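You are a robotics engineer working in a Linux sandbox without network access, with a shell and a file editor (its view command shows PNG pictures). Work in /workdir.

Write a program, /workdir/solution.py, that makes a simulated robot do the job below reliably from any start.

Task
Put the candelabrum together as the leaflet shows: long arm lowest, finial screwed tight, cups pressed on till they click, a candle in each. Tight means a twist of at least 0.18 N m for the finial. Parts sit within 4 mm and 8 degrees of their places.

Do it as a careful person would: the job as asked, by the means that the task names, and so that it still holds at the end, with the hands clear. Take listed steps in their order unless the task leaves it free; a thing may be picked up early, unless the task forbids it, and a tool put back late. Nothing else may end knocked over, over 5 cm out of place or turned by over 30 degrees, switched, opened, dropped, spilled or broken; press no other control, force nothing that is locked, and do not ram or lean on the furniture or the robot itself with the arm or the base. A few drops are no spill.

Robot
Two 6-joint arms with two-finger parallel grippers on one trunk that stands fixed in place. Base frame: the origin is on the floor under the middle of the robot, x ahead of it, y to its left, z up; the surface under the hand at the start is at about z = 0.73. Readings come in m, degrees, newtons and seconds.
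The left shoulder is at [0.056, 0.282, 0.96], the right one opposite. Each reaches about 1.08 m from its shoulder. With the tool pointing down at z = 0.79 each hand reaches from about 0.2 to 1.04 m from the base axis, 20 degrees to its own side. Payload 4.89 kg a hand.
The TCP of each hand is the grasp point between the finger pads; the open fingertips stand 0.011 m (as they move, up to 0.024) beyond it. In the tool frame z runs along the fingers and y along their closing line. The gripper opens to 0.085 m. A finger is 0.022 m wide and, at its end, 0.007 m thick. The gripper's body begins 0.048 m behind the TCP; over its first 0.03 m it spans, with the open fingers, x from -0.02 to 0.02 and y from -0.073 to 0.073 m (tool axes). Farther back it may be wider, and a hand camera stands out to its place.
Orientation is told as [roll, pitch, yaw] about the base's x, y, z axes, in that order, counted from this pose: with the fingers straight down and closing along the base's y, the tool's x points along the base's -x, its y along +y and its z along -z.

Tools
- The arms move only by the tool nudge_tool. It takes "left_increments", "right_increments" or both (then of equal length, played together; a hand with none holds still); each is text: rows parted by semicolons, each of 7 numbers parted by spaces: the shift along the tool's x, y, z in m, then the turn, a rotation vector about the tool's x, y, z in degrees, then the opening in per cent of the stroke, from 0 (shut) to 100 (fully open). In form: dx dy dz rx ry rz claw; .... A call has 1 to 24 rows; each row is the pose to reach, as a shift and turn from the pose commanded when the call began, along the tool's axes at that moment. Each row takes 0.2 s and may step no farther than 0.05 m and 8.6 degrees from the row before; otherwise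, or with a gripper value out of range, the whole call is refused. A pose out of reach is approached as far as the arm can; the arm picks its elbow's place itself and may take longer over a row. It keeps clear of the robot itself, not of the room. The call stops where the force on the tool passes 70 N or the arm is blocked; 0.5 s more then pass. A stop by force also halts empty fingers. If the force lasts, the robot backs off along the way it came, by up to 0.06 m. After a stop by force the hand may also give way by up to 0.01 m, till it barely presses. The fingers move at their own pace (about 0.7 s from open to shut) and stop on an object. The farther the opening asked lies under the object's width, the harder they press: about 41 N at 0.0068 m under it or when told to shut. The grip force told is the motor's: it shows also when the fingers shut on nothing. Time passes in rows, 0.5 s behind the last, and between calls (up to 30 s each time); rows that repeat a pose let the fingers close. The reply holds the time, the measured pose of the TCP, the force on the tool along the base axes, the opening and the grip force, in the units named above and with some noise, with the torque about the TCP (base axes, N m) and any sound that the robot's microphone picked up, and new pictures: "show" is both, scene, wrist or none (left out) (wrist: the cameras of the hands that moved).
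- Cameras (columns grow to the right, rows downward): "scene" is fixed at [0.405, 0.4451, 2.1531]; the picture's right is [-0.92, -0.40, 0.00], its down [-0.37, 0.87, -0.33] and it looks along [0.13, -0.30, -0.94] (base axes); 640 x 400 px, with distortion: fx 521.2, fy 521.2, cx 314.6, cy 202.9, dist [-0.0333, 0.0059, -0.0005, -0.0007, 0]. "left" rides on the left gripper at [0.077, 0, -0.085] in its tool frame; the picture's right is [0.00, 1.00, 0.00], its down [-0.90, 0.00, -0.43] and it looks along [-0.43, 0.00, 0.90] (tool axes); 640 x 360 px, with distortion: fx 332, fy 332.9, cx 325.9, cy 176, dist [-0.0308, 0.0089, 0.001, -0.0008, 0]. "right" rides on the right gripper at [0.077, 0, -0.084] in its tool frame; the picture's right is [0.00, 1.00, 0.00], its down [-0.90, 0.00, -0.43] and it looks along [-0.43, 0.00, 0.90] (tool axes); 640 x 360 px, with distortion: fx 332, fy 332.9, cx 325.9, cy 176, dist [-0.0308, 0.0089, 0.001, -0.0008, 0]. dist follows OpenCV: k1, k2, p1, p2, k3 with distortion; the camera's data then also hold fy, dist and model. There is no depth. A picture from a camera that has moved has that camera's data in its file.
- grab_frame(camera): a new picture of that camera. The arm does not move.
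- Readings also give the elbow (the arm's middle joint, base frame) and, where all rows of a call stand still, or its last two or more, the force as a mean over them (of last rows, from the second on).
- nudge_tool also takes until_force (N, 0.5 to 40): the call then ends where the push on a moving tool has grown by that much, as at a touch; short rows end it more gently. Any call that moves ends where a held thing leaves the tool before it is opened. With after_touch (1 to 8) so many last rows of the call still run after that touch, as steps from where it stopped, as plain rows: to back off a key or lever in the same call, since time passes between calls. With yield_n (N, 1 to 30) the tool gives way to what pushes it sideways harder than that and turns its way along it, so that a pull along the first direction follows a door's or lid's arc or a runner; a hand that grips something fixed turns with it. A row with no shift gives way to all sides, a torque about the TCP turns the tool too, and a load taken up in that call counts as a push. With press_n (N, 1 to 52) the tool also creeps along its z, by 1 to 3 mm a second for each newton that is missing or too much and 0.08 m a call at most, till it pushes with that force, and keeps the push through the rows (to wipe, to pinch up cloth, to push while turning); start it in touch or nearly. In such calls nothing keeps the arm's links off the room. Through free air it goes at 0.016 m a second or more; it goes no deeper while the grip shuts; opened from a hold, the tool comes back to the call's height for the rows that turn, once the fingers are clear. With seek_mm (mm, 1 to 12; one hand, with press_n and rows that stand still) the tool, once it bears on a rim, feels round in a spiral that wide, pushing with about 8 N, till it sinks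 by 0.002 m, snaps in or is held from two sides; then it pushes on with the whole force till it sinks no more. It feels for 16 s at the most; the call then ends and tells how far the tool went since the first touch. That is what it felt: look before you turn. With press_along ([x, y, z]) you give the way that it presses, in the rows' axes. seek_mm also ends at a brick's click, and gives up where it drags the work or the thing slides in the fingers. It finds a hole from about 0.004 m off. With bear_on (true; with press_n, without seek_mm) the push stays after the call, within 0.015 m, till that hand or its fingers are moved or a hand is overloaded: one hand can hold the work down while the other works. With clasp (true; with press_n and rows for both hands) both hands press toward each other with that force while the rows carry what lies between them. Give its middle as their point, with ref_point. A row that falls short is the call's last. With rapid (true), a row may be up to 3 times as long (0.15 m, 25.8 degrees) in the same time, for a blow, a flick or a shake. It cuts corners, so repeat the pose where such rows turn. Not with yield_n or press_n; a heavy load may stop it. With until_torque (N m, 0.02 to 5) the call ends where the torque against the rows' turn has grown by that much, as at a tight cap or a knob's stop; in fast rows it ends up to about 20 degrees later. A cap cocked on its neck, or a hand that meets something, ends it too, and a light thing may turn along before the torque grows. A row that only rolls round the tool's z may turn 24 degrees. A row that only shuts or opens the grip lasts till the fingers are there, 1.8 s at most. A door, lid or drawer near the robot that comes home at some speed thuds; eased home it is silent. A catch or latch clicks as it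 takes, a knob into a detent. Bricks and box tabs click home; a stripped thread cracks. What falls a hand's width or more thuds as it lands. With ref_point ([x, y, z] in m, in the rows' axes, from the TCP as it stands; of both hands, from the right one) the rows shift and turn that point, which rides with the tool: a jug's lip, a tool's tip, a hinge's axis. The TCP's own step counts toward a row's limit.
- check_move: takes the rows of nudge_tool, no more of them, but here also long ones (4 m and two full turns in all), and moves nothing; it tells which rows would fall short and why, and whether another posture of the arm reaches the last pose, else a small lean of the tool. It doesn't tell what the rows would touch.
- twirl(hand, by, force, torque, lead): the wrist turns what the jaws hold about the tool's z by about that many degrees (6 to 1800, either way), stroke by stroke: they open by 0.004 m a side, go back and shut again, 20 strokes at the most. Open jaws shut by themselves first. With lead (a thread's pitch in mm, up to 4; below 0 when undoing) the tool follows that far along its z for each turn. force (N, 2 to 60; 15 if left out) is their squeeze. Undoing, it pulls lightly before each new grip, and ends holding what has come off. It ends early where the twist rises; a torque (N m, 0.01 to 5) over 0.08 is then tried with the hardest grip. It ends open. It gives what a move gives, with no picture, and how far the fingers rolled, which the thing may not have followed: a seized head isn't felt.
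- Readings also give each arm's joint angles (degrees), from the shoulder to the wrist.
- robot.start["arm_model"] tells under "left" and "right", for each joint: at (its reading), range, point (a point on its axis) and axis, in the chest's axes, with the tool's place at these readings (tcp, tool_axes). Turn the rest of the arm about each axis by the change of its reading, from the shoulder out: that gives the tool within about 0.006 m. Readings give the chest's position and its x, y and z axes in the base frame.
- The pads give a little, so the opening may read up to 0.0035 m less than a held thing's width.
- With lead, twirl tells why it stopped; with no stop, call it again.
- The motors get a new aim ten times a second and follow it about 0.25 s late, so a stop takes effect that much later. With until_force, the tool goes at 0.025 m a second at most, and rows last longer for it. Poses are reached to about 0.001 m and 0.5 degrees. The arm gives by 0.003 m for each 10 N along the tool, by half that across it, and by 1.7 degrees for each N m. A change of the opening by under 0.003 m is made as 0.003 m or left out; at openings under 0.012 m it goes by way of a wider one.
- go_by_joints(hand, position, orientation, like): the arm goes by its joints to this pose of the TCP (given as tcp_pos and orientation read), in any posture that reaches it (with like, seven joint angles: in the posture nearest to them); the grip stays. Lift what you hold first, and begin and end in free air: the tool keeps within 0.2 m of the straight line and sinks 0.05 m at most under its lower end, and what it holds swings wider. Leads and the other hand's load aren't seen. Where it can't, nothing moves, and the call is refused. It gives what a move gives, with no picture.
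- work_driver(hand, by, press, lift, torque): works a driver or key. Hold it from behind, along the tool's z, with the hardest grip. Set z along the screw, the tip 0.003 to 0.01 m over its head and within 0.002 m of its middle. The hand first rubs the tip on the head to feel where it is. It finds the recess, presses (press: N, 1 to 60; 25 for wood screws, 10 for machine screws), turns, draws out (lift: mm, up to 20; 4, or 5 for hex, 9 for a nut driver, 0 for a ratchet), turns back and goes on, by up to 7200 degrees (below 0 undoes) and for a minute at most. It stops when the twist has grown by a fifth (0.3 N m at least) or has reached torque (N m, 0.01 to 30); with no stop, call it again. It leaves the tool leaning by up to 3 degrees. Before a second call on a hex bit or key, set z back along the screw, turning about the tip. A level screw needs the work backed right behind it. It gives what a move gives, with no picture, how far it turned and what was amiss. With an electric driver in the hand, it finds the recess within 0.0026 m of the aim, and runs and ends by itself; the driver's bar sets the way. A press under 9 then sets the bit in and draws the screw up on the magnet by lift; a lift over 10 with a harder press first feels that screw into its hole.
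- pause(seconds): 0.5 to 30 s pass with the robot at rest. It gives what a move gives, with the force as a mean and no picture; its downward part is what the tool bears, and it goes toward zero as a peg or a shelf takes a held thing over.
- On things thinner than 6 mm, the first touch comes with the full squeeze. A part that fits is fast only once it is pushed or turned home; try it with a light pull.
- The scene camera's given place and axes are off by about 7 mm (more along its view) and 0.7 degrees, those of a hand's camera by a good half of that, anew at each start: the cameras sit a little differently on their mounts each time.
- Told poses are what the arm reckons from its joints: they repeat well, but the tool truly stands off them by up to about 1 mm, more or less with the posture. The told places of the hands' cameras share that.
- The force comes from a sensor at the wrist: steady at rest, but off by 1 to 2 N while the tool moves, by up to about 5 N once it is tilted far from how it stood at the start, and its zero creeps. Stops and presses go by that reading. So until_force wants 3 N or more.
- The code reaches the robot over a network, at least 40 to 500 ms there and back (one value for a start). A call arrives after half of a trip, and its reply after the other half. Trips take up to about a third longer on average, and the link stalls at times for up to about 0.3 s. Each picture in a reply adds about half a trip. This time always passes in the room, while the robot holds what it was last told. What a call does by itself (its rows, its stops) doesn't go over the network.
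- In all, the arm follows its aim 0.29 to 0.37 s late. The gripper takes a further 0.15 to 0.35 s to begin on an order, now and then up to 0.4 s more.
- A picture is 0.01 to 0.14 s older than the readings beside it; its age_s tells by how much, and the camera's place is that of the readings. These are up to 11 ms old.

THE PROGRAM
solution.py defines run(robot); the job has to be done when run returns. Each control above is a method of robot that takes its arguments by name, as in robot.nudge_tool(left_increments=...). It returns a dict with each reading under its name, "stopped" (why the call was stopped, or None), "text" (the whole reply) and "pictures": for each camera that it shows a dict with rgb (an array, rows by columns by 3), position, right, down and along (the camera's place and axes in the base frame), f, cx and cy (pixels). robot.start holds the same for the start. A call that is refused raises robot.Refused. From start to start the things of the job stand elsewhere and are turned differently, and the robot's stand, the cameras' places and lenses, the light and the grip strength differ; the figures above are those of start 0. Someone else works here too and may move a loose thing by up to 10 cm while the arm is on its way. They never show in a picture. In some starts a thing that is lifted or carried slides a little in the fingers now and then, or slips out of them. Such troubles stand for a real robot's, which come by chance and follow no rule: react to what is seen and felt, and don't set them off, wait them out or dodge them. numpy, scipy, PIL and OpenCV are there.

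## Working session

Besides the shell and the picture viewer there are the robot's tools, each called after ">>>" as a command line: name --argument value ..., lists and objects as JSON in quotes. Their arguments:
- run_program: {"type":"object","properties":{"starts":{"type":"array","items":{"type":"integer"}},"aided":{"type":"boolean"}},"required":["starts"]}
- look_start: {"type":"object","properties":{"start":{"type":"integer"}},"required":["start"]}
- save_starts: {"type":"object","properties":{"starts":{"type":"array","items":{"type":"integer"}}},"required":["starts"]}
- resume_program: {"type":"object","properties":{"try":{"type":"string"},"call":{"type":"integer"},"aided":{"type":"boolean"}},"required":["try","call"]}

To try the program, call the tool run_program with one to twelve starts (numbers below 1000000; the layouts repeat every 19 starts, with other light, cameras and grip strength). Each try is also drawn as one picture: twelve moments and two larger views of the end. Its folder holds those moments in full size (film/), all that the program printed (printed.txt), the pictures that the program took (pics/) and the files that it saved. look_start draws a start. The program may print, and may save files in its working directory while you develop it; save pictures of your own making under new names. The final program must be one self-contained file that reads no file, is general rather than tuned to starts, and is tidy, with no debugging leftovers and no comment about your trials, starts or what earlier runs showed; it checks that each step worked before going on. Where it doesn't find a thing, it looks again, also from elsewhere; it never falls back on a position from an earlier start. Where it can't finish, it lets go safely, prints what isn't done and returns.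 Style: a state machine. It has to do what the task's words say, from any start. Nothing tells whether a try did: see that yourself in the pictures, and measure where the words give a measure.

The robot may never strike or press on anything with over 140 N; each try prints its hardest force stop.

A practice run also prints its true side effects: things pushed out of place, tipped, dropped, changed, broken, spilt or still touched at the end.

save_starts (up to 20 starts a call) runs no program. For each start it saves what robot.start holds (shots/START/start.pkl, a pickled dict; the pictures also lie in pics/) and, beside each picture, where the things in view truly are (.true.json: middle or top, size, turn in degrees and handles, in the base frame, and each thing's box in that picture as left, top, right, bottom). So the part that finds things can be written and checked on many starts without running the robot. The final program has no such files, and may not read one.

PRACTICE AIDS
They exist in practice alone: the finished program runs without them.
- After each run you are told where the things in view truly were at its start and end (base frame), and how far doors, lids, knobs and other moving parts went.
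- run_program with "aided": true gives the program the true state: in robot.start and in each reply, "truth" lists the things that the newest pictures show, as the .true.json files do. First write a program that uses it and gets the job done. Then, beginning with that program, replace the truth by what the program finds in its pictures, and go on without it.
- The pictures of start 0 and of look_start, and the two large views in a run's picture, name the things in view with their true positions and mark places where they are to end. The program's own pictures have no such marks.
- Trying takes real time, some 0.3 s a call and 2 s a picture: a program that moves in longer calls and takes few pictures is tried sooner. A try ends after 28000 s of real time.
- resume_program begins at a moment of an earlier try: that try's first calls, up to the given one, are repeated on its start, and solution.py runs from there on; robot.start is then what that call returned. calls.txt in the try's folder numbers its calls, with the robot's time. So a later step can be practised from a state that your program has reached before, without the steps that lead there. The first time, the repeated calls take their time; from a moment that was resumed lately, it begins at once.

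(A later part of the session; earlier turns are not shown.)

```bash
cd /workdir && cat dev/p3_parts.py dev/p4_fit.py
```

```text
# ---------------------------------------------------------------- the gripper and the parts

CAMERA_IN_TOOL = Pose(np.column_stack([EY, unit([-0.903, 0, -0.429]), unit([-0.429, 0, 0.903])]),
                      [0.078, 0, -0.085])
FULL_OPENING = 0.085


def fingertip(opening):
    """How far the fingertips stand beyond the TCP."""
    return math.sqrt(0.057 ** 2 - (opening / 2 - 0.0052) ** 2) - 0.0327


@functools.lru_cache(maxsize=None)
def gripper_shape(opening_mm):
    """The gripper with its camera and the wrist, in the tool's frame."""
    half, tip = opening_mm / 2, fingertip(opening_mm * MM) / MM
    shape = Shape("black", spacing=12)
    finger = [(11, half, half + 7, tip - 38, tip),
              (9, half + 6, half + 14, tip - 38, tip - 5),
              (15, half, half + 18, tip - 48, tip - 34),
              (15, half, half + 36, tip - 58, tip - 41),
              (20, 0.4 * half + 5, half / 2 + 55, -56, tip - 56),
              (20, 0, 73, -82, -48)]
    for side, (x, y0, y1, z0, z1) in itertools.product((-1, 1), finger):
        shape.box((-x, side * y0, z0), (x, side * y1, z1))
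    shape.box((-16, -44, -104), (16, 44, -82)).box((-58, -17, -120), (-31, 17, -83))
    shape.box((62, -17, -117), (100, 17, -83)).box((36, -7, -130), (70, 7, -103))
    return shape.lathe([(65, -300), (65, -195), (40, -175), (40, -103)]).done()


def pad_shape(opening_mm):
    """The finger pads, with only those edges that stand against the room."""
    half, tip = opening_mm / 2 + 0.15, fingertip(opening_mm * MM) / MM - 0.15
    shape = Shape("black")
    for side in (-1, 1):
        shape.box((-11.1, side * half, tip - 37), (11.1, side * (half + 6.6), tip))
    shape.edges = []
    for y in (-half, half):
        shape.line((-7, y, tip), (7, y, tip)).line((-11.1, y, tip - 4), (-11.1, y, tip - 30))
    return shape.done()


class Kind:
    """A sort of part. Its frame has z along its axis and the origin in its bottom face. Sizes are given in mm.

    rests: the ways it may lie, each a tilt about its y axis and the step of the headings to try.
    floor: how high over the table it is likely to lie.
    width, squeeze: its width between the fingers, and the opening that is asked for to hold it.
    holds: the grips, best first, each a height on its axis and how far the fingertips reach past that point.
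    rights: the tilt from which it comes to stand upright when it is let go."""

    def __init__(self, name, pieces, rests=(), floor=4, width=0, squeeze=0, holds=(), rights=10):
        self.name, self.pieces, self.rests, self.rights = name, [p.done() for p in pieces], rests, rights
        self.floor, self.width, self.squeeze = floor * MM, width * MM, squeeze * MM
        self.holds = np.array(holds) * MM
        self.flanges = []
        self.hull = np.vstack([piece.hull for piece in self.pieces])
        low, high = self.hull.min(0), self.hull.max(0)
        self.middle, self.radius = (low + high) / 2, norm(high - low) / 2

    @property
    def round(self):
        return not self.flanges

    def distance(self, points):
        return np.min([piece.distance(points) for piece in self.pieces], axis=0)

    def cloud(self):
        """Points all over the part."""
        low, high = self.hull.min(0), self.hull.max(0)
        grid = lattice(*(np.linspace(a, b, round((b - a) / (5 * MM)) + 1) for a, b in zip(low, high)))
        return np.vstack([grid[self.distance(grid) < 0.5 * MM], self.hull[::4]])


class Thing:
    """A part and where it is."""

    def __init__(self, kind, pose, score=0.0):
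        self.kind, self.pose, self.score = kind, pose, score

    @property
    def middle(self):
        return self.pose(self.kind.middle)

    @property
    def cloud(self):
        return self.pose(self.kind.cloud)

    @property
    def bottom(self):
        return float(self.pose(self.kind.hull)[:, 2].min())

    @property
    def tilt(self):
        return angle_between(self.pose.z, EZ)

    @property
    def upright(self):
        return self.tilt < 25


def arm_kind(name, span, height):
    """A cross arm: a hub with a square hole and two rods that bend up to a flange and a peg."""
    shape = Shape().box((-15.7, -15.7, 0), (15.7, 15.7, 14)).square(6.9, 6.9, 14)
    for side in (-1, 1):
        bend = [(side * (span - 11.3 * (1 - math.sin(t))), 0, 7 + 11.3 * (1 - math.cos(t)))
                for t in np.radians([0, 30, 60, 90])]
        shape.tube([(side * 15.7, 0, 7), *bend, (side * span, 0, height - 22)], 4.4)
        shape.lathe([(6.3, height - 22), (11, height - 16), (11, height - 12), (3.9, height - 12),
                     (3.9, height - 1), (2.9, height)], side * span, creases=(2, 5))
    kind = Kind(name, [shape], [(0, 3), (12, 3)], width=32, holds=[(7, 5), (7, 2), (7, -1), (7, -3)])
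    kind.flanges = [np.array([side * span, 0, height - 12]) * MM for side in (-1, 1)]
    return kind


FOOT = Kind("foot", [
    Shape("black").lathe([(65.3, 0), (65.8, 22), (59, 25.4)], creases=(1, 2)),
    Shape().lathe([(29.6, 25), (28.1, 30), (11, 37), (9, 43), (13.4, 50), (13.4, 53), (9, 60), (17.1, 66),
                   (17.1, 70.2)], creases=(1, 8))
    .box((-5.75, -5.75, 70), (5.75, 5.75, 97.5)).lathe([(3.9, 97.5), (3.9, 109), (3.1, 110)], creases=(2,))])
SHANK = Shape().box((-5.75, -5.75, 70), (5.75, 5.75, 97.5)).done()
LONG_ARM = arm_kind("long arm", 105, 46)
SHORT_ARM = arm_kind("short arm", 68, 56)
FINIAL = Kind("finial", [
    Shape().lathe([(10.7, 0), (14.1, 4.5), (14.1, 15.6), (5.3, 23), (7.5, 29.5), (2.2, 41)])],
    [(0, 360), (90, 15), (113, 15)], width=28, holds=[(15, 11), (15, 7), (16, 4.5)], rights=20)
PAN = Kind("drip pan", [
    Shape().lathe([(14, 0), (22.7, 3), (22.7, 7)], creases=(0, 2))
    .ring((0, 0, 2.1), 13.2, Shape.SUNK).ring((0, 0, 2.1), 4.6, Shape.SUNK)],
    [(0, 360), (180, 360)], floor=12, width=45, squeeze=30, holds=[(5, 7), (5, 5), (5, 3.5)])
CUP = Kind("cup", [
    Shape().lathe([(9.4, 0), (9.4, 12), (14.4, 16), (14.4, 36)], creases=(0, 3))
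    .ring((0, 0, 36), 12).ring((0, 0, 0), 4.6)],
    [(0, 360), (90, 15), (72, 15), (180, 360)], width=28.6, holds=[(28, 12), (28, 7), (28, 4.5), (20, 7)])
CANDLE = Kind("candle", [
    Shape("wax").lathe([(10.2, 0), (10.2, 30), (10.2, 50), (10.2, 70), (10.2, 89), (2.9, 99.5)])],
    [(0, 360), (90, 6)], width=20.2, squeeze=17, holds=[(62, 7), (62, 4)], rights=2)
LOOSE_KINDS = (LONG_ARM, SHORT_ARM, PAN, CUP, FINIAL, CANDLE)
PROPS = {CANDLE: Kind("candle holder", [Shape().lathe([(17, 0), (17, 20)])]),
         PAN: Kind("pan stand", [Shape().lathe([(11, -10), (11, 0), (4, 0), (4, 6)])])}
BOARD_HEIGHT = 0.008
LEAFLET_WIDTH, LEAFLET_HEIGHT = 0.42, 0.275


# ---------------------------------------------------------------- finding and measuring parts

SEEN = 0.46


def contours(things, views, around=()):
    solids = [(piece, thing.pose) for thing in (*things, *around) for piece in thing.kind.pieces]
    own = sum(len(thing.kind.pieces) for thing in things)
    found = (Contour(*solids[k], view, solids[:k] + solids[k + 1:]) for view in views for k in range(own))
    return [contour for contour in found if len(contour.points)]


def agreement(things, views, around=()):
    """The share of the things' outline, as far as it is in view, that lies on an edge of the pictures."""
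    good = total = 0.0
    for contour in contours(things, views, around):
        limit = max(1.2, 0.6 * MM * contour.scale)
        offsets, trust = contour.measure(2 * limit)
        weight = np.where(contour.outline, 1.0, 0.3)
        good += weight @ (ramp(trust, 0.05, 0.25) * np.exp(-0.5 * (offsets / limit) ** 2))
        total += weight.sum()
    return good / (total + 4)


def fit(things, views, give, spans, around=(), axes=np.eye(3), focus=None, camera=None):
    """Moves the things, as one body, till their edges lie on those of the pictures.

    give is how far they may be off along and about the axes (mm, degrees), spans how far edges are
    sought in each round (mm). Edges near the focus count most. A camera's mount is fitted along with them."""
    mount_give = (4, 4, 4, 1, 1, 1) if camera else (1e-6,) * 6
    spread = np.r_[give, mount_give] * np.tile(np.repeat([MM, math.radians(1)], 3), 2)
    moved = np.zeros(12)
    for span in spans:
        pivot = things[0].middle if focus is None else focus
        seen = contours(things, views, around)
        pads = [Contour(pad_shape(v.opening / MM), v.tool, v, on_fingers=True) for v in views if camera]
        rows = []
        for contour in seen + pads:
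            reach = max(1.5, span * MM * contour.scale)
            offsets, trust = contour.measure(reach)
            g, q = contour.sensitivity()
            pull = g @ contour.view.pose.R.T * (contour not in pads)
            if focus is not None:
                trust = trust / (1 + ((contour.points - focus) ** 2).sum(1) / (50 * MM) ** 2)
            rows.append(np.c_[pull @ axes, np.cross(contour.points - pivot, pull) @ axes, -g, -np.cross(q, g),
                              offsets, trust, np.full(len(g), reach)])
        if not rows:
            break
        table = np.vstack(rows)
        J, (offsets, trust, reach) = table[:, :12] * spread, table[:, 12:].T
        step = np.zeros(12)
        for share in (1, 0.5, 0.3, 0.3):
            weight = 0.3 * trust / (1 + ((offsets - J @ step) / (share * reach)) ** 2) / (0.3 * reach)
            step = np.linalg.solve(J.T @ (J * weight[:, None]) + np.eye(12), J.T @ (weight * offsets) - moved)
        moved += step
        step *= spread
        R = cv2.Rodrigues(axes @ step[3:6])[0]
        for thing in things:
            thing.pose = thing.pose.turned(R, pivot).shifted(axes @ step[:3])
        if camera:
            camera.mount = camera.mount.stepped(step[6:])


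class TopView:
    """Level slices through a region. Each cell tells how much it looks like a material in the views."""

    CELL, LAYER = 2 * MM, 4 * MM

    def __init__(self, views, centre, half_size):
        self.views, self.low = views, np.array(centre[:2]) - half_size
        self.size = tuple(np.ceil(2 * np.array(half_size) / self.CELL).astype(int))
        pixels = [lattice(np.arange(view.size[1]), np.arange(view.size[0]))[:, ::-1] for view in views]
        self.weights = [(np.maximum(-view.rays(px)[:, 2], 0) ** 3).reshape(view.free.shape).astype(np.float32)
                        * view.free for view, px in zip(views, pixels)]
        self.slices = {}

    def slice(self, material, layer):
        if (material, layer) not in self.slices:
            total = np.zeros((*self.size[::-1], 2), np.float32)
            for view, weight in zip(self.views, self.weights):
                origin = np.r_[self.low, layer * self.LAYER] - view.pose.p
                warp = view.K @ view.pose.R.T @ np.column_stack([self.CELL * EX, self.CELL * EY, origin])
                total += cv2.warpPerspective(cv2.merge([view.maps[material] * weight, weight]), warp, self.size,
                                             flags=cv2.INTER_LINEAR | cv2.WARP_INVERSE_MAP)
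            self.slices[material, layer] = total[..., 0] / (total[..., 1] + 0.02)
        return self.slices[material, layer]

    def mean(self, material, places, probes):
        """The mean, for each place (x, y), over the probes (shift in x and y, height)."""
        total = np.zeros(len(places))
        layers = np.round(probes[:, 2] / self.LAYER).astype(int)
        for layer in set(layers):
            cells = (places[:, None] + probes[layers == layer, :2] - self.low) / self.CELL
            total += sample(self.slice(material, layer), cells).sum(1)
        return total / len(probes)

    def matches(self, kind, tilt, step, floor):
        """Likely poses of a part that rests so on this floor, with their scores, best first."""
        shape, rest = kind.pieces[0], turn(EY, tilt)
        middle = rest @ kind.middle
        lift = EZ * (floor - (kind.hull @ rest.T)[:, 2].min()) - flat(middle)
        points, across, outline = shape.seen_from(rest.T @ (middle + 10 * EZ))
        some = np.flatnonzero(outline)[::max(1, outline.sum() // 50)]
        inner, outer = ((points[some] + across[some] * by * MM) @ rest.T + lift for by in (-2.5, 3.5))
        core = inner[np.argsort(np.linalg.norm(inner[:, :2], axis=1))[:6]]
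        layer = self.slice(shape.colour, round(core[:, 2].mean() / self.LAYER))
        reach = 2 * round(norm(core[0, :2]) / self.CELL) + 1
        near = cv2.blur(layer, (reach + 2, reach + 2)) > 0.25
        places = np.argwhere(near)[:, ::-1] * self.CELL + self.low
        if not len(places):
            return []
        yaws = range(0, 360, step)
        scores = np.array([self.mean(shape.colour, places, inner @ turn(EZ, yaw).T)
                           - self.mean(shape.colour, places, outer @ turn(EZ, yaw).T) for yaw in yaws])
        found = []
        while len(found) < 12 and scores.max() > 0.25:
            k, at = np.unravel_index(scores.argmax(), scores.shape)
            spin = turn(EZ, yaws[k])
            found.append(Thing(kind, Pose(spin @ rest, spin @ lift + flat(places[at])), scores[k, at]))
            alike = np.abs(wrap(np.array(yaws) - yaws[k])) < 60
            scores[np.ix_(alike, np.linalg.norm(places - places[at], axis=1) < 0.7 * kind.radius)] = 0
        return found


def shank_heading(foot, views):
    """The heading of the square shank's faces that lays its edges best on those in the views."""
    yaws = np.arange(45, 135, 1.0)
    scores = np.zeros(len(yaws))
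    for view in views:
        seen = Thing(FOOT, foot.pose)
        fit([seen], [view], (1.5, 1.5, 0.3, 0, 0, 0), (1.5, 1), focus=foot.pose([0, 0, 80 * MM]))
        for k, yaw in enumerate(yaws):
            contour = Contour(SHANK, Pose(turn(EZ, yaw), seen.pose.p), view)
            sides = [sample(view.rgb, contour.pixels + by * contour.normals) for by in (-0.8, 0.8)]
            slope = np.linalg.norm(sides[0] - sides[1], axis=1)
            scores[k] += (slope / (slope + 25)).sum() / (len(slope) + 4)
    return float(yaws[np.argmax(gaussian_filter1d(scores, 2, mode="wrap"))])


def clearest(views, thing, count):
    """The views that show most of a thing, and from nearest."""
    points = thing.pose(thing.kind.hull[::len(thing.kind.hull) // 40])
    worth = [view.shows(view.project(points)).mean() ** 2 / norm(view.pose.p - thing.middle) ** 2 for view in views]
    return [views[k] for k in np.argsort(worth)[::-1][:count] if worth[k] > 0.15 * max(worth)]


def overlap(a, b):
    """Whether two things claim the same space."""
    if norm(a.middle - b.middle) > a.kind.radius + b.kind.radius:
        return False
    small, large = sorted((a, b), key=lambda thing: thing.kind.radius)
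    return (large.kind.distance(large.pose.inverse()(small.cloud)) < MM).mean() > 0.1


def refine(thing, views, around):
    """Fits a loose part to the views that show it best and gives it its score."""
    best = clearest(views, thing, 4)
    fit([thing], best, (5, 5, 6, 8, 8, 8), (6, 4, 3, 2, 1.5, 1), around)
    thing.score = agreement([thing], best, around)


def detect(top, table, wanted, known, expected=()):
    """The loose parts that the views show at wanted places, apart from the known things."""
    candidates = list(expected)
    for kind in LOOSE_KINDS:
        guesses = [thing for tilt, step in kind.rests for thing in top.matches(kind, tilt, step, table + kind.floor)]
        for thing in guesses:
            rivals = [other.score for other in guesses if norm(other.middle - thing.middle) < kind.radius]
            taken = any(overlap(thing, other) for other in known)
            if wanted(thing.middle) and thing.score > 0.55 * max(rivals) and not taken:
                candidates.append(thing)
    for thing in candidates:
        refine(thing, top.views, known)
    found = []
    for thing in sorted(candidates, key=lambda thing: -thing.score):
        plausible = thing.score > SEEN and wanted(thing.middle) and thing.bottom > table - 8 * MM
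        if plausible and not any(overlap(thing, other) for other in (*known, *found)):
            found.append(thing)
    return found


def raised_points(views, table):
    """Points of pattern that stand well above the table, triangulated from pairs of views."""
    sift, matcher = cv2.SIFT_create(1000, contrastThreshold=0.025), cv2.BFMatcher()
    features = []
    for view in views:
        grey = cv2.normalize(view.rgb.mean(2), None, 0, 255, cv2.NORM_MINMAX, cv2.CV_8U)
        keys, codes = sift.detectAndCompute(grey, view.free.astype(np.uint8))
        if len(keys) > 1:
            features.append((view.pose.p, view.rays([key.pt for key in keys]), codes))
    found = [np.zeros((0, 3))]
    for (a, rays_a, codes_a), (b, rays_b, codes_b) in itertools.combinations(features, 2):
        if not 0.05 < norm(a - b) < 0.35:
            continue
        pairs = [(m.queryIdx, m.trainIdx) for m, second in matcher.knnMatch(codes_a, codes_b, k=2)
                 if m.distance < 0.85 * second.distance]
        u, v = rays_a[[i for i, _ in pairs]], rays_b[[j for _, j in pairs]]
        normal = np.cross(u, v)
        size = np.linalg.norm(normal, axis=1) + 1e-9
        depth = (np.cross(b - a, v) * normal).sum(1) / size ** 2
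        points = a + u * depth[:, None]
        found.append(points[(np.abs(normal @ (b - a)) < 2 * MM * size) & (size > 0.1) & (depth > 0.12)
                            & (points[:, 2] > table + 0.02)])
    return np.vstack(found)


def leaflet_points(views, table):
    """Points all over the leaflet, which stands like a tent with its print toward the robot; or None."""
    points = raised_points(views, table)
    if len(points) < 12:
        return None
    chosen = np.zeros(len(points), bool)
    for a, b, c in points[np.random.default_rng(0).integers(len(points), size=(600, 3))]:
        normal = unit(np.cross(b - a, c - a))
        near = np.abs((points - a) @ normal) < 3 * MM
        if 0.1 < abs(normal[2]) < 0.8 and near.sum() > chosen.sum():
            chosen = near
    if chosen.sum() < 12:
        return None
    centre = np.median(points[chosen], axis=0)
    points = points[chosen & (np.linalg.norm(points - centre, axis=1) < 0.3)]
    centre = points.mean(0)
    normal = np.linalg.svd(points - centre, full_matrices=False)[2][2]
    along, slope = unit(np.cross(normal, EZ)), flat(normal) * -normal[2] / norm(flat(normal)) ** 2
    corner = centre + (table - centre[2]) * (slope + EZ) - along * LEAFLET_WIDTH / 2
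    corner += along * np.percentile((points - centre) @ along, [2, 98]).mean()
    shifts = np.arange(-0.06, 0.06, MM)
    evidence = np.zeros(len(shifts))
    for view, side in itertools.product(views, (0, LEAFLET_WIDTH)):
        line = corner + np.outer(np.arange(0.01, 0.12, 0.005), slope + EZ)
        pixels = view.project(line[:, None] + np.outer(shifts + side, along))
        light = np.log(sample(view.rgb, pixels).mean(2) + 10)
        evidence += (np.minimum(np.abs(np.gradient(light, axis=1)), 0.04) * view.shows(pixels)).sum(0)
    corner += along * shifts[np.argmax(gaussian_filter1d(evidence, 2))]
    s, h = lattice(np.linspace(0, LEAFLET_WIDTH, 43), np.arange(0, LEAFLET_HEIGHT, 0.01)).T
    base = corner + np.outer(s, along) + np.outer(h, EZ)
    return np.vstack([base + np.outer(h, slope), base + np.outer(2 * LEAFLET_HEIGHT - h, slope)])
```

```bash
cd /workdir && cat dev/p5_hand.py
```

```text
# ---------------------------------------------------------------- the hands

class Trouble(Exception):
    """A step did not go as expected."""


def clicks_in(reply):
    return sum(line.count("snap") + line.count("click") for line in reply["text"].splitlines() if "heard" in line)


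class Link:
    """The robot's controls, with the newest readings kept."""

    def __init__(self, robot):
        self.robot = robot
        self.readings = dict(robot.start)

    def call(self, control, **arguments):
        try:
            reply = getattr(self.robot, control)(**arguments)
        except self.robot.Refused as refusal:
            raise Trouble(f"{control} was refused: {refusal}") from None
        self.readings.update(reply)
        return reply


class Hand:
    """One arm. Its aim is the commanded pose; its load is the part in its fingers, placed in the tool's frame."""

    WRIST_BEHIND, WRIST_LINK, WRIST_ASIDE, LONGEST_STRETCH = 0.242, 0.1, 0.134, 0.808

    def __init__(self, link, side):
        self.link, self.side = link, side
        self.sign = 1 if side == "left" else -1
        self.base = np.array([0.06, 0.42 * self.sign, 0]) + link.readings["chest position"]
        self.home = Pose(tool_axes(0), [0.42, 0.55 * self.sign, 1.08])
        self.camera = Camera()
        self.aim = self.pose
        self.opening = FULL_OPENING
        self.load = None

    def reading(self, name):
        return self.link.readings[f"{self.side}_{name}"]

    @property
    def pose(self):
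        R = Rotation.from_euler("xyz", self.reading("orientation"), degrees=True).as_matrix()
        return Pose(R @ POINTING_DOWN, self.reading("tcp_pos"))

    @property
    def width(self):
        return float(np.clip(self.reading("grip_width"), 0, FULL_OPENING))

    @property
    def carried(self):
        """The load, placed in the room."""
        return Thing(self.load.kind, self.pose @ self.load.pose)

    def grips(self, kind):
        return abs(self.width - kind.width) < 2.5 * MM and self.reading("grip_force") > 5

    def bearing(self, point):
        """The heading of the arm's plane when the wrist is over this point."""
        out = flat(point - self.base)
        return heading(out) + self.sign * math.degrees(math.asin(self.WRIST_ASIDE / max(norm(out), 0.14)))

    def joints(self, pose):
        """Where the two joints between forearm and hand lie at this pose, the forearm's first."""
        wrist = pose.p - self.WRIST_BEHIND * pose.z
        normal = toward(self.bearing(wrist) + 90)
        joint = wrist - self.WRIST_LINK * unit(cross(pose.z, normal))
        return np.array([joint + self.sign * self.WRIST_ASIDE * normal, joint])

    def posture(self, pose):
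        """How far the arm is stretched and how far the last joint is rolled at this pose."""
        forearm, joint = self.joints(pose)
        return norm(forearm - self.base), angle_between(pose.x, joint - pose.p + self.WRIST_BEHIND * pose.z)

    def reaches(self, pose):
        stretch, roll = self.posture(pose)
        return 0.2 < stretch < self.LONGEST_STRETCH and roll < 165

    def strain(self, pose):
        """How awkward a pose is for the arm."""
        if not self.reaches(pose):
            return math.inf
        stretch, roll = self.posture(pose)
        return (roll / 100) ** 2 + stretch + (max(stretch - 0.77, 0) / 0.03) ** 2

    def line(self, start, goal, pace):
        """Poses from start to goal in steps no longer than pace, turning the way that the wrist can."""
        ends = []
        for pose in (start, goal):
            tilt, bearing = shortest_turn(-EZ, pose.z), self.bearing(pose.p - self.WRIST_BEHIND * pose.z)
            yaw = bearing + wrap(heading(-tilt.T @ pose.x) - bearing)
            ends.append(np.r_[pose.p, Rotation.from_matrix(tilt).as_rotvec(), yaw])
        way = ends[1] - ends[0]
        n = max(1, math.ceil(max(norm(way[:3]) / pace, (math.degrees(norm(way[3:6])) + abs(way[6])) / 7.5)))
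        steps = [ends[0] + way * (k + 1) / n for k in range(n)]
        return [Pose(cv2.Rodrigues(s[3:6])[0] @ tool_axes(s[6]), s[:3]) for s in steps]

    def play(self, poses, **options):
        steps = [self.aim.step_to(pose) for pose in poses]
        claw = 100 * self.opening / FULL_OPENING
        rows = ";".join(" ".join(f"{v:.5f}" for v in (*s[:3], *np.degrees(s[3:]), claw)) for s in steps)
        reply = self.link.call("nudge_tool", **{self.side + "_increments": rows}, show="none", **options)
        self.aim = self.pose if reply["stopped"] else poses[-1]
        if self.load and not self.grips(self.load.kind):
            raise Trouble(f"the {self.load.kind.name} slipped out of the {self.side} hand")
        return reply

    def go(self, goal, pace, **options):
        """Moves straight to the goal. Returns why it stopped on the way, or None."""
        poses = self.line(self.aim, goal, pace)
        for first in range(0, len(poses), 24):
            stopped = self.play(poses[first:first + 24], **options)["stopped"]
            if stopped:
                return stopped
        return None

    def move(self, goal, pace=0.035, **options):
        """Moves straight to a goal that nothing should keep it from."""
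        stopped = self.go(goal, pace, **options)
        if stopped or norm(self.pose.p - goal.p) > 0.012:
            self.aim = self.pose
            raise Trouble(f"the {self.side} hand did not arrive: {stopped or 'it fell short'}")

    def settle(self, goal):
        """Moves to the goal and takes out what the arm stands off it."""
        self.move(goal, 0.015)
        for _ in range(2):
            self.rest()
            error = self.aim.step_to(self.pose)
            if norm(error[:3]) < 0.5 * MM and norm(error[3:]) < math.radians(0.5):
                break
            self.aim = self.aim.stepped(0.7 * error)
            self.move(goal)

    def open_to(self, opening):
        self.opening = min(opening, FULL_OPENING)
        self.play([self.aim])

    def rest(self, seconds=0.6):
        """Waits till the arm is still and returns the force on the tool."""
        return np.array(self.link.call("pause", seconds=seconds)[self.side + "_mean force"])

    def withdraw(self):
        """Takes any push off the fingers, opens them and raises the hand."""
        self.go(self.pose, 0.01)
        self.open_to(self.width + 0.012)
        rises = [pose for pose in self.line(self.aim, self.aim.raised(0.07), 0.01) if self.reaches(pose)]
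        if rises:
            self.go(rises[-1], 0.01)

    def feel_in(self):
        """Lets the load feel its way over a rim into its seat."""
        self.play([self.aim] * 3, press_n=8, seek_mm=3, press_along=[float(v) for v in -self.aim.R[2]])
        self.aim = self.pose

    def twist_held(self, needed):
        """Whether the part between the fingers stands up to this twist. The fingers end open."""
        def twist():
            self.rest(0.5)
            return self.reading("wrist_torque")[2]

        opening, start = self.opening, self.aim
        free = np.mean([twist() for _ in range(3)])
        self.open_to(0)
        held = 0
        for _ in range(24):
            if twist() - free > needed:
                held += 1
            else:
                self.play([self.aim.stepped([0, 0, 0, 0, 0, math.radians(0.3)])])
            if held == 3:
                break
        self.open_to(opening)
        self.move(start)
        return held == 3

    def resists_pull(self, unloaded):
        """Whether the part between the fingers stays where it is under a light pull."""
        start = self.pose
        while self.rest()[2] - unloaded[2] > -2.5 and self.aim.p[2] < start.p[2] + 6 * MM:
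            self.play([self.aim.raised(0.7 * MM)])
        resists = self.pose.p[2] < start.p[2] + 2 * MM
        self.go(start, 0.002)
        return resists

    def look(self, around=()):
        """A picture from where the hand is. A part in the fingers is measured in it."""
        self.rest()
        picture = self.link.call("grab_frame", camera=self.side)["pictures"][self.side]
        view = View(picture, self.camera, self.pose, self.width)
        if self.load:
            self.measure_load(view, around)
            view.mask_load(self.carried)
        return view

    def take(self, thing):
        """Notes a part as held: the pads bring it to their middle and square to themselves."""
        pose = self.pose.inverse() @ thing.pose
        contact = pose([0, 0, thing.kind.holds[0, 0]])
        if thing.kind.round:
            squared = shortest_turn(pose.z, pose.z * [1, 0, 1])
        else:
            squared = shortest_turn(pose.y, pose.y * [0, 1, 0])
        self.load = Thing(thing.kind, pose.turned(squared, contact).shifted(-EY * contact[1]))

    def measure_load(self, view, around):
        """Fits the held part to a picture, allowing that it has slid or swung between the pads."""
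        def trial(pose, give, spans):
            thing = Thing(self.load.kind, view.tool @ pose)
            fit([thing], [view], give, spans, around, view.tool.R)
            return Thing(thing.kind, view.tool.inverse() @ thing.pose, agreement([thing], [view], around))

        pads = EZ * (fingertip(self.width) - 8 * MM)
        kept = trial(self.load.pose, (0.6, 0.3, 0.6, 0.4, 0.6, 0.4), (2, 1, 0.7))
        moved = max((trial(self.load.pose.turned(turn(EY, swing), pads).shifted([x * MM, 0, z * MM]),
                           (3, 0.4, 3, 0.5, 5, 0.5), (4, 2.5, 1.5, 1, 0.7))
                     for x, z, swing in itertools.product((-6, 0, 6), (0, 8), (-14, 0, 14))),
                    key=lambda thing: thing.score)
        self.load = moved if moved.score > kept.score + 0.06 else kept
```

```bash
cd /workdir && cat dev/p6_plan.py
```

```text
# ---------------------------------------------------------------- the room and the plans

HOVER, SLACK, RELEASE_SLACK = 0.07, 0.016, 0.012
LEANS = (0, 12, -12, 24, -24, 36, -36)
LOWEST_LEAN, HIGHEST_LEAN = -38, 58

Choice = collections.namedtuple("Choice", "cost tool")
Spot = collections.namedtuple("Spot", "point heading")
Transfer = collections.namedtuple("Transfer", "cost hand thing pick opening goal")
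cost_of = operator.attrgetter("cost")


class Seat:
    """The place of a part on another one. Entry is how far over this place the part meets its guide."""

    def __init__(self, kind, carrier=None, offset=(0, 0, 0), entry=0, yaw=0):
        self.kind, self.carrier, self.entry = kind, carrier, entry * MM
        self.offset = Pose(turn(EZ, yaw), offset)
        self.part = None
        self.fast = kind not in (FINIAL, CUP)

    @property
    def pose(self):
        return self.carrier.part.pose @ self.offset

    @property
    def play(self):
        """How far over its place the part rests till it is screwed or pressed home."""
        return {FINIAL: 7.4 * MM, CUP: 1.4 * MM}.get(self.kind, 0)

    def bears(self, other):
        return other is self or (other.carrier is not None and self.bears(other.carrier))


class Candelabrum:
    """The foot and the seats on it, in stages as the leaflet orders them."""

    def __init__(self):
        self.foot = Seat(FOOT)
        self.arms = [Seat(LONG_ARM, self.foot, EZ * 70 * MM, 40), Seat(SHORT_ARM, self.foot, EZ * 84 * MM, 26, 90)]
        self.finial = Seat(FINIAL, self.foot, EZ * 98 * MM, 12)
        pegs = [(arm, flange) for arm in self.arms for flange in arm.kind.flanges]
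        pans = [Seat(PAN, arm, flange, 12) for arm, flange in pegs]
        self.cups = [Seat(CUP, arm, flange + EZ * 2.1 * MM, 10) for arm, flange in pegs]
        candles = [Seat(CANDLE, cup, EZ * 16 * MM, 20) for cup in self.cups]
        self.stages = [self.arms[:1], self.arms[1:], [self.finial], pans, self.cups, candles]
        self.seats = [seat for stage in self.stages for seat in stage]

    @property
    def parts(self):
        return [seat.part for seat in (self.foot, *self.seats) if seat.part]

    def parts_on(self, base):
        return [seat.part for seat in self.seats if seat.part and base.bears(seat)]

    def others(self, parts):
        return [part for part in self.parts if part not in parts]

    def mount(self, seat):
        seat.part = Thing(seat.kind, seat.pose.raised(0 if seat.fast else seat.play))

    def unmount(self, base):
        for seat in self.seats:
            if base.bears(seat):
                seat.part, seat.fast = None, seat.kind not in (FINIAL, CUP)

    def displace(self, move):
        for part in self.parts:
            part.pose = move @ part.pose

    def follow(self, views, table, focus=None):
        """Fits what is built so far to the views, most closely round the focus. Returns how well it agrees."""
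        self.displace(Pose(p=EZ * (table - self.foot.part.pose.p[2])))
        fit(self.parts, views, (5, 5, 0.5, 0, 0, 2 if self.arms[0].part else 0), (7, 4, 2.5, 1.5))
        for arm in self.arms:
            group = self.parts_on(arm)
            if group:
                fit(group, views, (0, 0, 0, 0, 0, 2), (4, 2, 1), self.others(group))
        fit(self.parts, views, (1, 1, 0.5, 0, 0, 0), (1.5, 1, 0.7), focus=focus)
        return agreement(self.parts, views)

    def shows(self, seat, views):
        """How well the views show a part on this seat, in its place and upright."""
        expected = seat.part.pose if seat.part else seat.pose.raised(seat.play)
        thing, around = Thing(seat.kind, expected), self.others([seat.part])
        best = clearest(views, thing, 4)
        fit([thing], best, (1, 1, 1, 2, 2, 2), (2.5, 1.5, 1), around)
        in_place = norm(thing.pose.p - expected.p) < 3 * MM and thing.tilt < 7
        return agreement([thing], best, around) if in_place else 0.0


class Room:
    """What is known of the table and of all that stands on it."""

    CENTRE, HALF_SIZE = (0.7, 0.0), (0.45, 0.8)

    def __init__(self):
        self.table = 0.73
        self.candelabrum = Candelabrum()
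        self.loose, self.props = [], []
        self.leaflet = np.zeros((0, 3))
        self.low = np.subtract(self.CENTRE, self.HALF_SIZE)
        self.maps = {name: np.zeros((2, 2), np.float32) for name in ("boards", "to edge", "bare")}

    def chart(self, top):
        """Maps the boards, and how far each place lies from the table's edge and from anything but bare table."""
        def patches(mask, least):
            mask = cv2.morphologyEx(mask.astype(np.uint8), cv2.MORPH_OPEN, np.ones((9, 9), np.uint8))
            outlines = cv2.findContours(mask, cv2.RETR_EXTERNAL, cv2.CHAIN_APPROX_SIMPLE)[0]
            filled = np.zeros_like(mask)
            for outline in outlines:
                if cv2.contourArea(outline) * top.CELL ** 2 > least:
                    cv2.fillConvexPoly(filled, cv2.convexHull(outline), 1)
            return filled

        def depth(mask):
            return cv2.distanceTransform(mask.astype(np.uint8), cv2.DIST_L2, 5) * top.CELL

        layer = round(self.table / top.LAYER)
        bare, felt = top.slice("table", layer) > 0.6, top.slice("felt", layer + 2) > 0.5
        boards = cv2.dilate(patches(felt, 0.005), np.ones((7, 7), np.uint8))
        self.maps = {"boards": boards.astype(np.float32), "to edge": depth(patches(bare | (boards > 0), 0.2)),
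                     "bare": depth(bare)}

    def read(self, name, points):
        return sample(self.maps[name], (np.atleast_2d(points)[:, :2] - self.low) / TopView.CELL)

    def floor(self, points):
        return self.table + BOARD_HEIGHT * self.read("boards", points)

    def on_table(self, point):
        return self.read("to edge", point)[0] > 6 * MM

    def ground(self, thing, views):
        """Sets a round part that stands on the table or a board exactly upright on it."""
        levels = self.table + BOARD_HEIGHT * np.array([0, 1]) + [0, 0.01 * (thing.kind is PAN)]
        level = levels[int(self.floor(thing.middle)[0] > self.table + BOARD_HEIGHT / 2)]
        if thing.kind.round and thing.tilt < 6 and abs(thing.pose.p[2] - level) < (4 + 3 * (thing.kind is CANDLE)) * MM:
            thing.pose = Pose(p=flat(thing.middle) + EZ * level)
            fit([thing], views, (2, 2, 0, 0, 0, 0), (2, 1, 0.7), [t for t in self.loose if t is not thing])

    def obstacles(self, without=None):
        things = (*self.candelabrum.parts, *self.loose, *self.props)
        return np.vstack([self.leaflet, *(thing.cloud for thing in things if thing is not without)])

    def spots(self, thing):
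        """Roomy places on the bare table to set a part down, nearest first."""
        grid = lattice(np.arange(0.44, 0.86, 0.02), np.arange(-0.66, 0.67, 0.02), [self.table])
        room = np.minimum(self.read("bare", grid), self.read("to edge", grid) - 0.04)
        room = np.minimum(room, cKDTree(self.obstacles(thing)[:, :2]).query(grid[:, :2])[0] - 0.01)
        room -= thing.kind.radius if not thing.kind.round else 0.02
        cost = np.linalg.norm(flat(thing.middle) - grid * [1, 1, 0], axis=1) - 6 * np.minimum(room, 0.06)
        chosen = []
        for k in np.argsort(cost):
            if room[k] > 0.02 and all(norm(grid[k] - other) > 0.07 for other in chosen):
                chosen.append(grid[k])
        return chosen


class Planner:
    """Chooses grips, places and routes that the arms reach and that keep clear of the room."""

    JOINT_RADIUS = 0.075

    def __init__(self, room, hands, without=None):
        self.room, self.hands = room, hands
        self.points = room.obstacles(without)

    def avoid(self, tool):
        """Takes the other hand, at this pose, as one more obstacle."""
        self.points = np.vstack([self.points, tool(gripper_shape(round(FULL_OPENING / MM)).hull)])

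    def headroom(self, hand, tool, opening, load=None):
        """How far the hand and its load stay over the table and the boards, with more to spare farther back."""
        hull = gripper_shape(round(opening / MM)).hull
        points = [tool(hull) + np.outer(0.05 * np.minimum(hull[:, 2], 0), EZ),
                  hand.joints(tool) - self.JOINT_RADIUS * EZ]
        points = np.vstack(points + ([tool(load.cloud)] if load else []))
        return float((points[:, 2] - self.room.floor(points)).min())

    def gap(self, hand, tool, opening, load=None):
        """How far the hand and its load stay from the things, up to 25 mm."""
        gripper, local = gripper_shape(round(opening / MM)), tool.inverse()(self.points)
        near = ((local > gripper.low - 0.025) & (local < gripper.high + 0.025)).all(1)
        gap = gripper.distance(local[near]).min(initial=0.025)
        gap = min(gap, cdist(hand.joints(tool), self.points).min(initial=1) - self.JOINT_RADIUS)
        if load:
            near = cdist([load.middle], local)[0] < load.kind.radius + 0.025
            gap = load.kind.distance(load.pose.inverse()(local[near])).min(initial=gap)
        return float(gap)

    def crowding(self, hand, tool, opening, width):
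        """How tight it is for the fingers to come straight down to this pose and shut."""
        if min(self.headroom(hand, tool, opening), self.headroom(hand, tool, width)) < 1.2 * MM:
            return math.inf
        cost = 0.0
        for share in (0, 0.35, 0.7, 1):
            gap = self.gap(hand, tool.raised(share * HOVER), opening)
            if gap < 1.5 * MM:
                return math.inf
            cost += max(14 * MM - gap, 0) / (3 * MM)
        return cost

    def best(self, hand, tools, opening, width, limit=math.inf):
        """The least awkward and least crowded of these poses, if any costs less than the limit."""
        best = Choice(limit, None)
        strains = [Choice(hand.strain(tool.raised(HOVER)), tool) for tool in tools]
        for strain, tool in sorted(strains, key=cost_of):
            if strain < best.cost and hand.reaches(tool):
                best = min(best, Choice(strain + self.crowding(hand, tool, opening, width), tool), key=cost_of)
        return best if best.tool else None

    @staticmethod
    def ways_to_hold(thing, leans):
        """Choices of groups of tool poses, cheapest first. Those of a group hold the part alike."""
        kind, pose = thing.kind, thing.pose
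        if not kind.round:
            down, closings = -pose.z, [[pose.y, -pose.y]]
        elif abs(thing.tilt - 90) > 65:
            down = -pose.z * np.sign(pose.z[2])
            closings = [[unit(cross(down, toward(angle))) for angle in range(0, 360, 15)]]
        else:
            down, closings = -EZ, [[unit(cross(EZ, pose.z)) * side] for side in (-1, 1)]
        ways = []
        for lean, group in itertools.product(leans, closings):
            axes = [np.column_stack([cross(y, down), y, down]) @ turn(EY, lean) for y in group]
            for rank, (height, depth) in enumerate(kind.holds):
                tools = [Pose(R, pose([0, 0, height]) + R[:, 2] * (depth - fingertip(kind.width))) for R in axes]
                ways.append(Choice(abs(lean) / 10 + 1.5 * rank, tools))
        return sorted(ways, key=cost_of)

    def grip(self, hand, thing, leans=LEANS):
        """The best tool pose to take hold of a part, whatever is to follow; or None."""
        best, width = Choice(math.inf, None), thing.kind.width
        for cost, tools in self.ways_to_hold(thing, leans):
            choice = self.best(hand, tools, width + SLACK, width, best.cost - cost) if cost < best.cost else None
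            best = Choice(cost + choice.cost, choice.tool) if choice else best
        return best if best.tool else None

    def place(self, hand, load, goal, limit=math.inf):
        """The best tool pose that has a held part on a seat or a spot."""
        kind, cost = load.kind, 0.0
        if isinstance(goal, Seat):
            tools = [goal.pose.raised(goal.play) @ Pose(turn(EZ, spin)) @ load.pose.inverse()
                     for spin in range(0, 360, 15 if kind.round else 180)]
        else:
            ideal = math.degrees(math.atan2(load.pose.z[0], -load.pose.z[2]))
            if goal.heading is None:
                yaws, spare = range(0, 360, 15), kind.rights
            else:
                yaws, spare = [goal.heading + 180 * (ideal > 0)], 25
                ideal -= math.copysign(90, ideal)
            lean = min(max(ideal, LOWEST_LEAN), HIGHEST_LEAN)
            if abs(lean - ideal) > spare:
                return None
            cost = abs(lean) / 10 + abs(lean - ideal) / 2
            resting = Thing(kind, Pose(tool_axes(0, lean)) @ load.pose)
            tool = Pose(tool_axes(0, lean), -flat(resting.middle) - EZ * resting.bottom)
            tools = [Pose(turn(EZ, yaw), goal.point) @ tool for yaw in yaws]
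        choice = self.best(hand, tools, kind.width + RELEASE_SLACK, kind.width, limit - cost)
        return choice and Choice(choice.cost + cost, choice.tool)

    def transfer(self, thing, goal):
        """The best way to take a part straight to a seat or a spot; or None."""
        best, width = Transfer(math.inf, *[None] * 5), thing.kind.width
        leans = LEANS if thing.upright else (*LEANS, 48, HIGHEST_LEAN)
        for (cost, tools), hand in itertools.product(self.ways_to_hold(thing, leans), self.hands):
            if cost >= best.cost:
                break
            if not any(hand.reaches(tool.raised(HOVER)) for tool in tools):
                continue
            place = self.place(hand, Thing(thing.kind, tools[0].inverse() @ thing.pose), goal, best.cost - cost)
            for slack, extra in ((SLACK, 0), (SLACK / 2, 2)) if place else ():
                so_far = cost + place.cost + extra
                pick = self.best(hand, tools, width + slack, width, best.cost - so_far)
                if pick:
                    best = Transfer(so_far + pick.cost, hand, thing, pick.tool, width + slack, goal)
        return best if best.hand else None

    def staging(self, thing, seat):
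        """A transfer that brings a part nearer to its seat: it is stood up, put within reach or laid ready."""
        kind, options, further = thing.kind, [], []
        for point in self.room.spots(thing):
            onward = seat and self.transfer(Thing(kind, Pose(p=point)), seat)
            further.append((onward.cost if onward else 12, point))
            stand = (onward or not thing.upright) and self.transfer(thing, Spot(point, None))
            if stand:
                options.append(stand._replace(cost=stand.cost + further[-1][0]))
            if len(options) > 3:
                break
        if not thing.upright and kind.round and min(map(cost_of, options), default=math.inf) > 18:
            for cost, point in further:
                lays = self.layings(thing, point)
                options += [lay._replace(cost=lay.cost + cost + 4) for lay in lays]
                if lays and sum(option.goal.heading is not None for option in options) > 2:
                    break
        return min(options, key=cost_of, default=None)

    def layings(self, thing, point):
        """The best transfer, if any, that lays a part at a point so that it can be stood up there."""
        ready = []
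        for angle in range(0, 360, 30):
            lying = Thing(thing.kind, Pose(turn(EZ, angle) @ turn(EY, 90)))
            lying.pose = lying.pose.shifted(point - flat(lying.middle) - EZ * lying.bottom)
            stand = self.transfer(lying, Spot(point, None))
            if stand:
                ready.append((stand.cost, angle))
        for cost, angle in sorted(ready):
            lay = self.transfer(thing, Spot(point, angle))
            if lay:
                return [lay._replace(cost=lay.cost + cost)]
        return []

    def route(self, hand, goal):
        """Waypoints that take a hand to the goal, as low as is safe and clear of everything; or None."""
        start, held = hand.aim, (hand.width, hand.load)
        least_gap = min(0.02, *(self.gap(hand, pose, *held) for pose in (start, goal))) - 3 * MM
        least_headroom = min(0.02, *(self.headroom(hand, pose, *held) for pose in (start, goal))) - 3 * MM

        def over(pose, height):
            pose = pose.raised(height - pose.p[2])
            for _ in range(15):
                pose = pose if hand.reaches(pose) else pose.shifted(0.01 * unit(flat(hand.base - pose.p)))
            return pose

        def nearer(pose, by):
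            return pose.shifted(-EX * np.clip(pose.p[0] - 0.42, 0, by))

        def clear(waypoints):
            poses = (pose for a, b in zip([start, *waypoints], waypoints) for pose in hand.line(a, b, 0.02))
            return all((hand.reaches(pose) or norm(pose.p - start.p) < 0.03)
                       and self.headroom(hand, pose, *held) > least_headroom
                       and self.gap(hand, pose, *held) > least_gap for pose in poses)

        if norm(flat(goal.p - start.p)) < 0.07 and norm(start.step_to(goal)[3:]) < 0.6 and clear([goal]):
            return [goal]
        height = max(pose.p[2] + max(0.12 - self.headroom(hand, pose, *held), 0) for pose in (start, goal))
        for rise, pull in sorted(itertools.product(np.arange(0, 0.25, 0.04), (0, 0.08, 0.16, 0.3)), key=sum):
            first, last = over(start, height + rise), over(goal, height + rise)
            waypoints = [first, nearer(first, pull), nearer(last, pull), last, goal]
            if clear(waypoints):
                return waypoints
        return None
```

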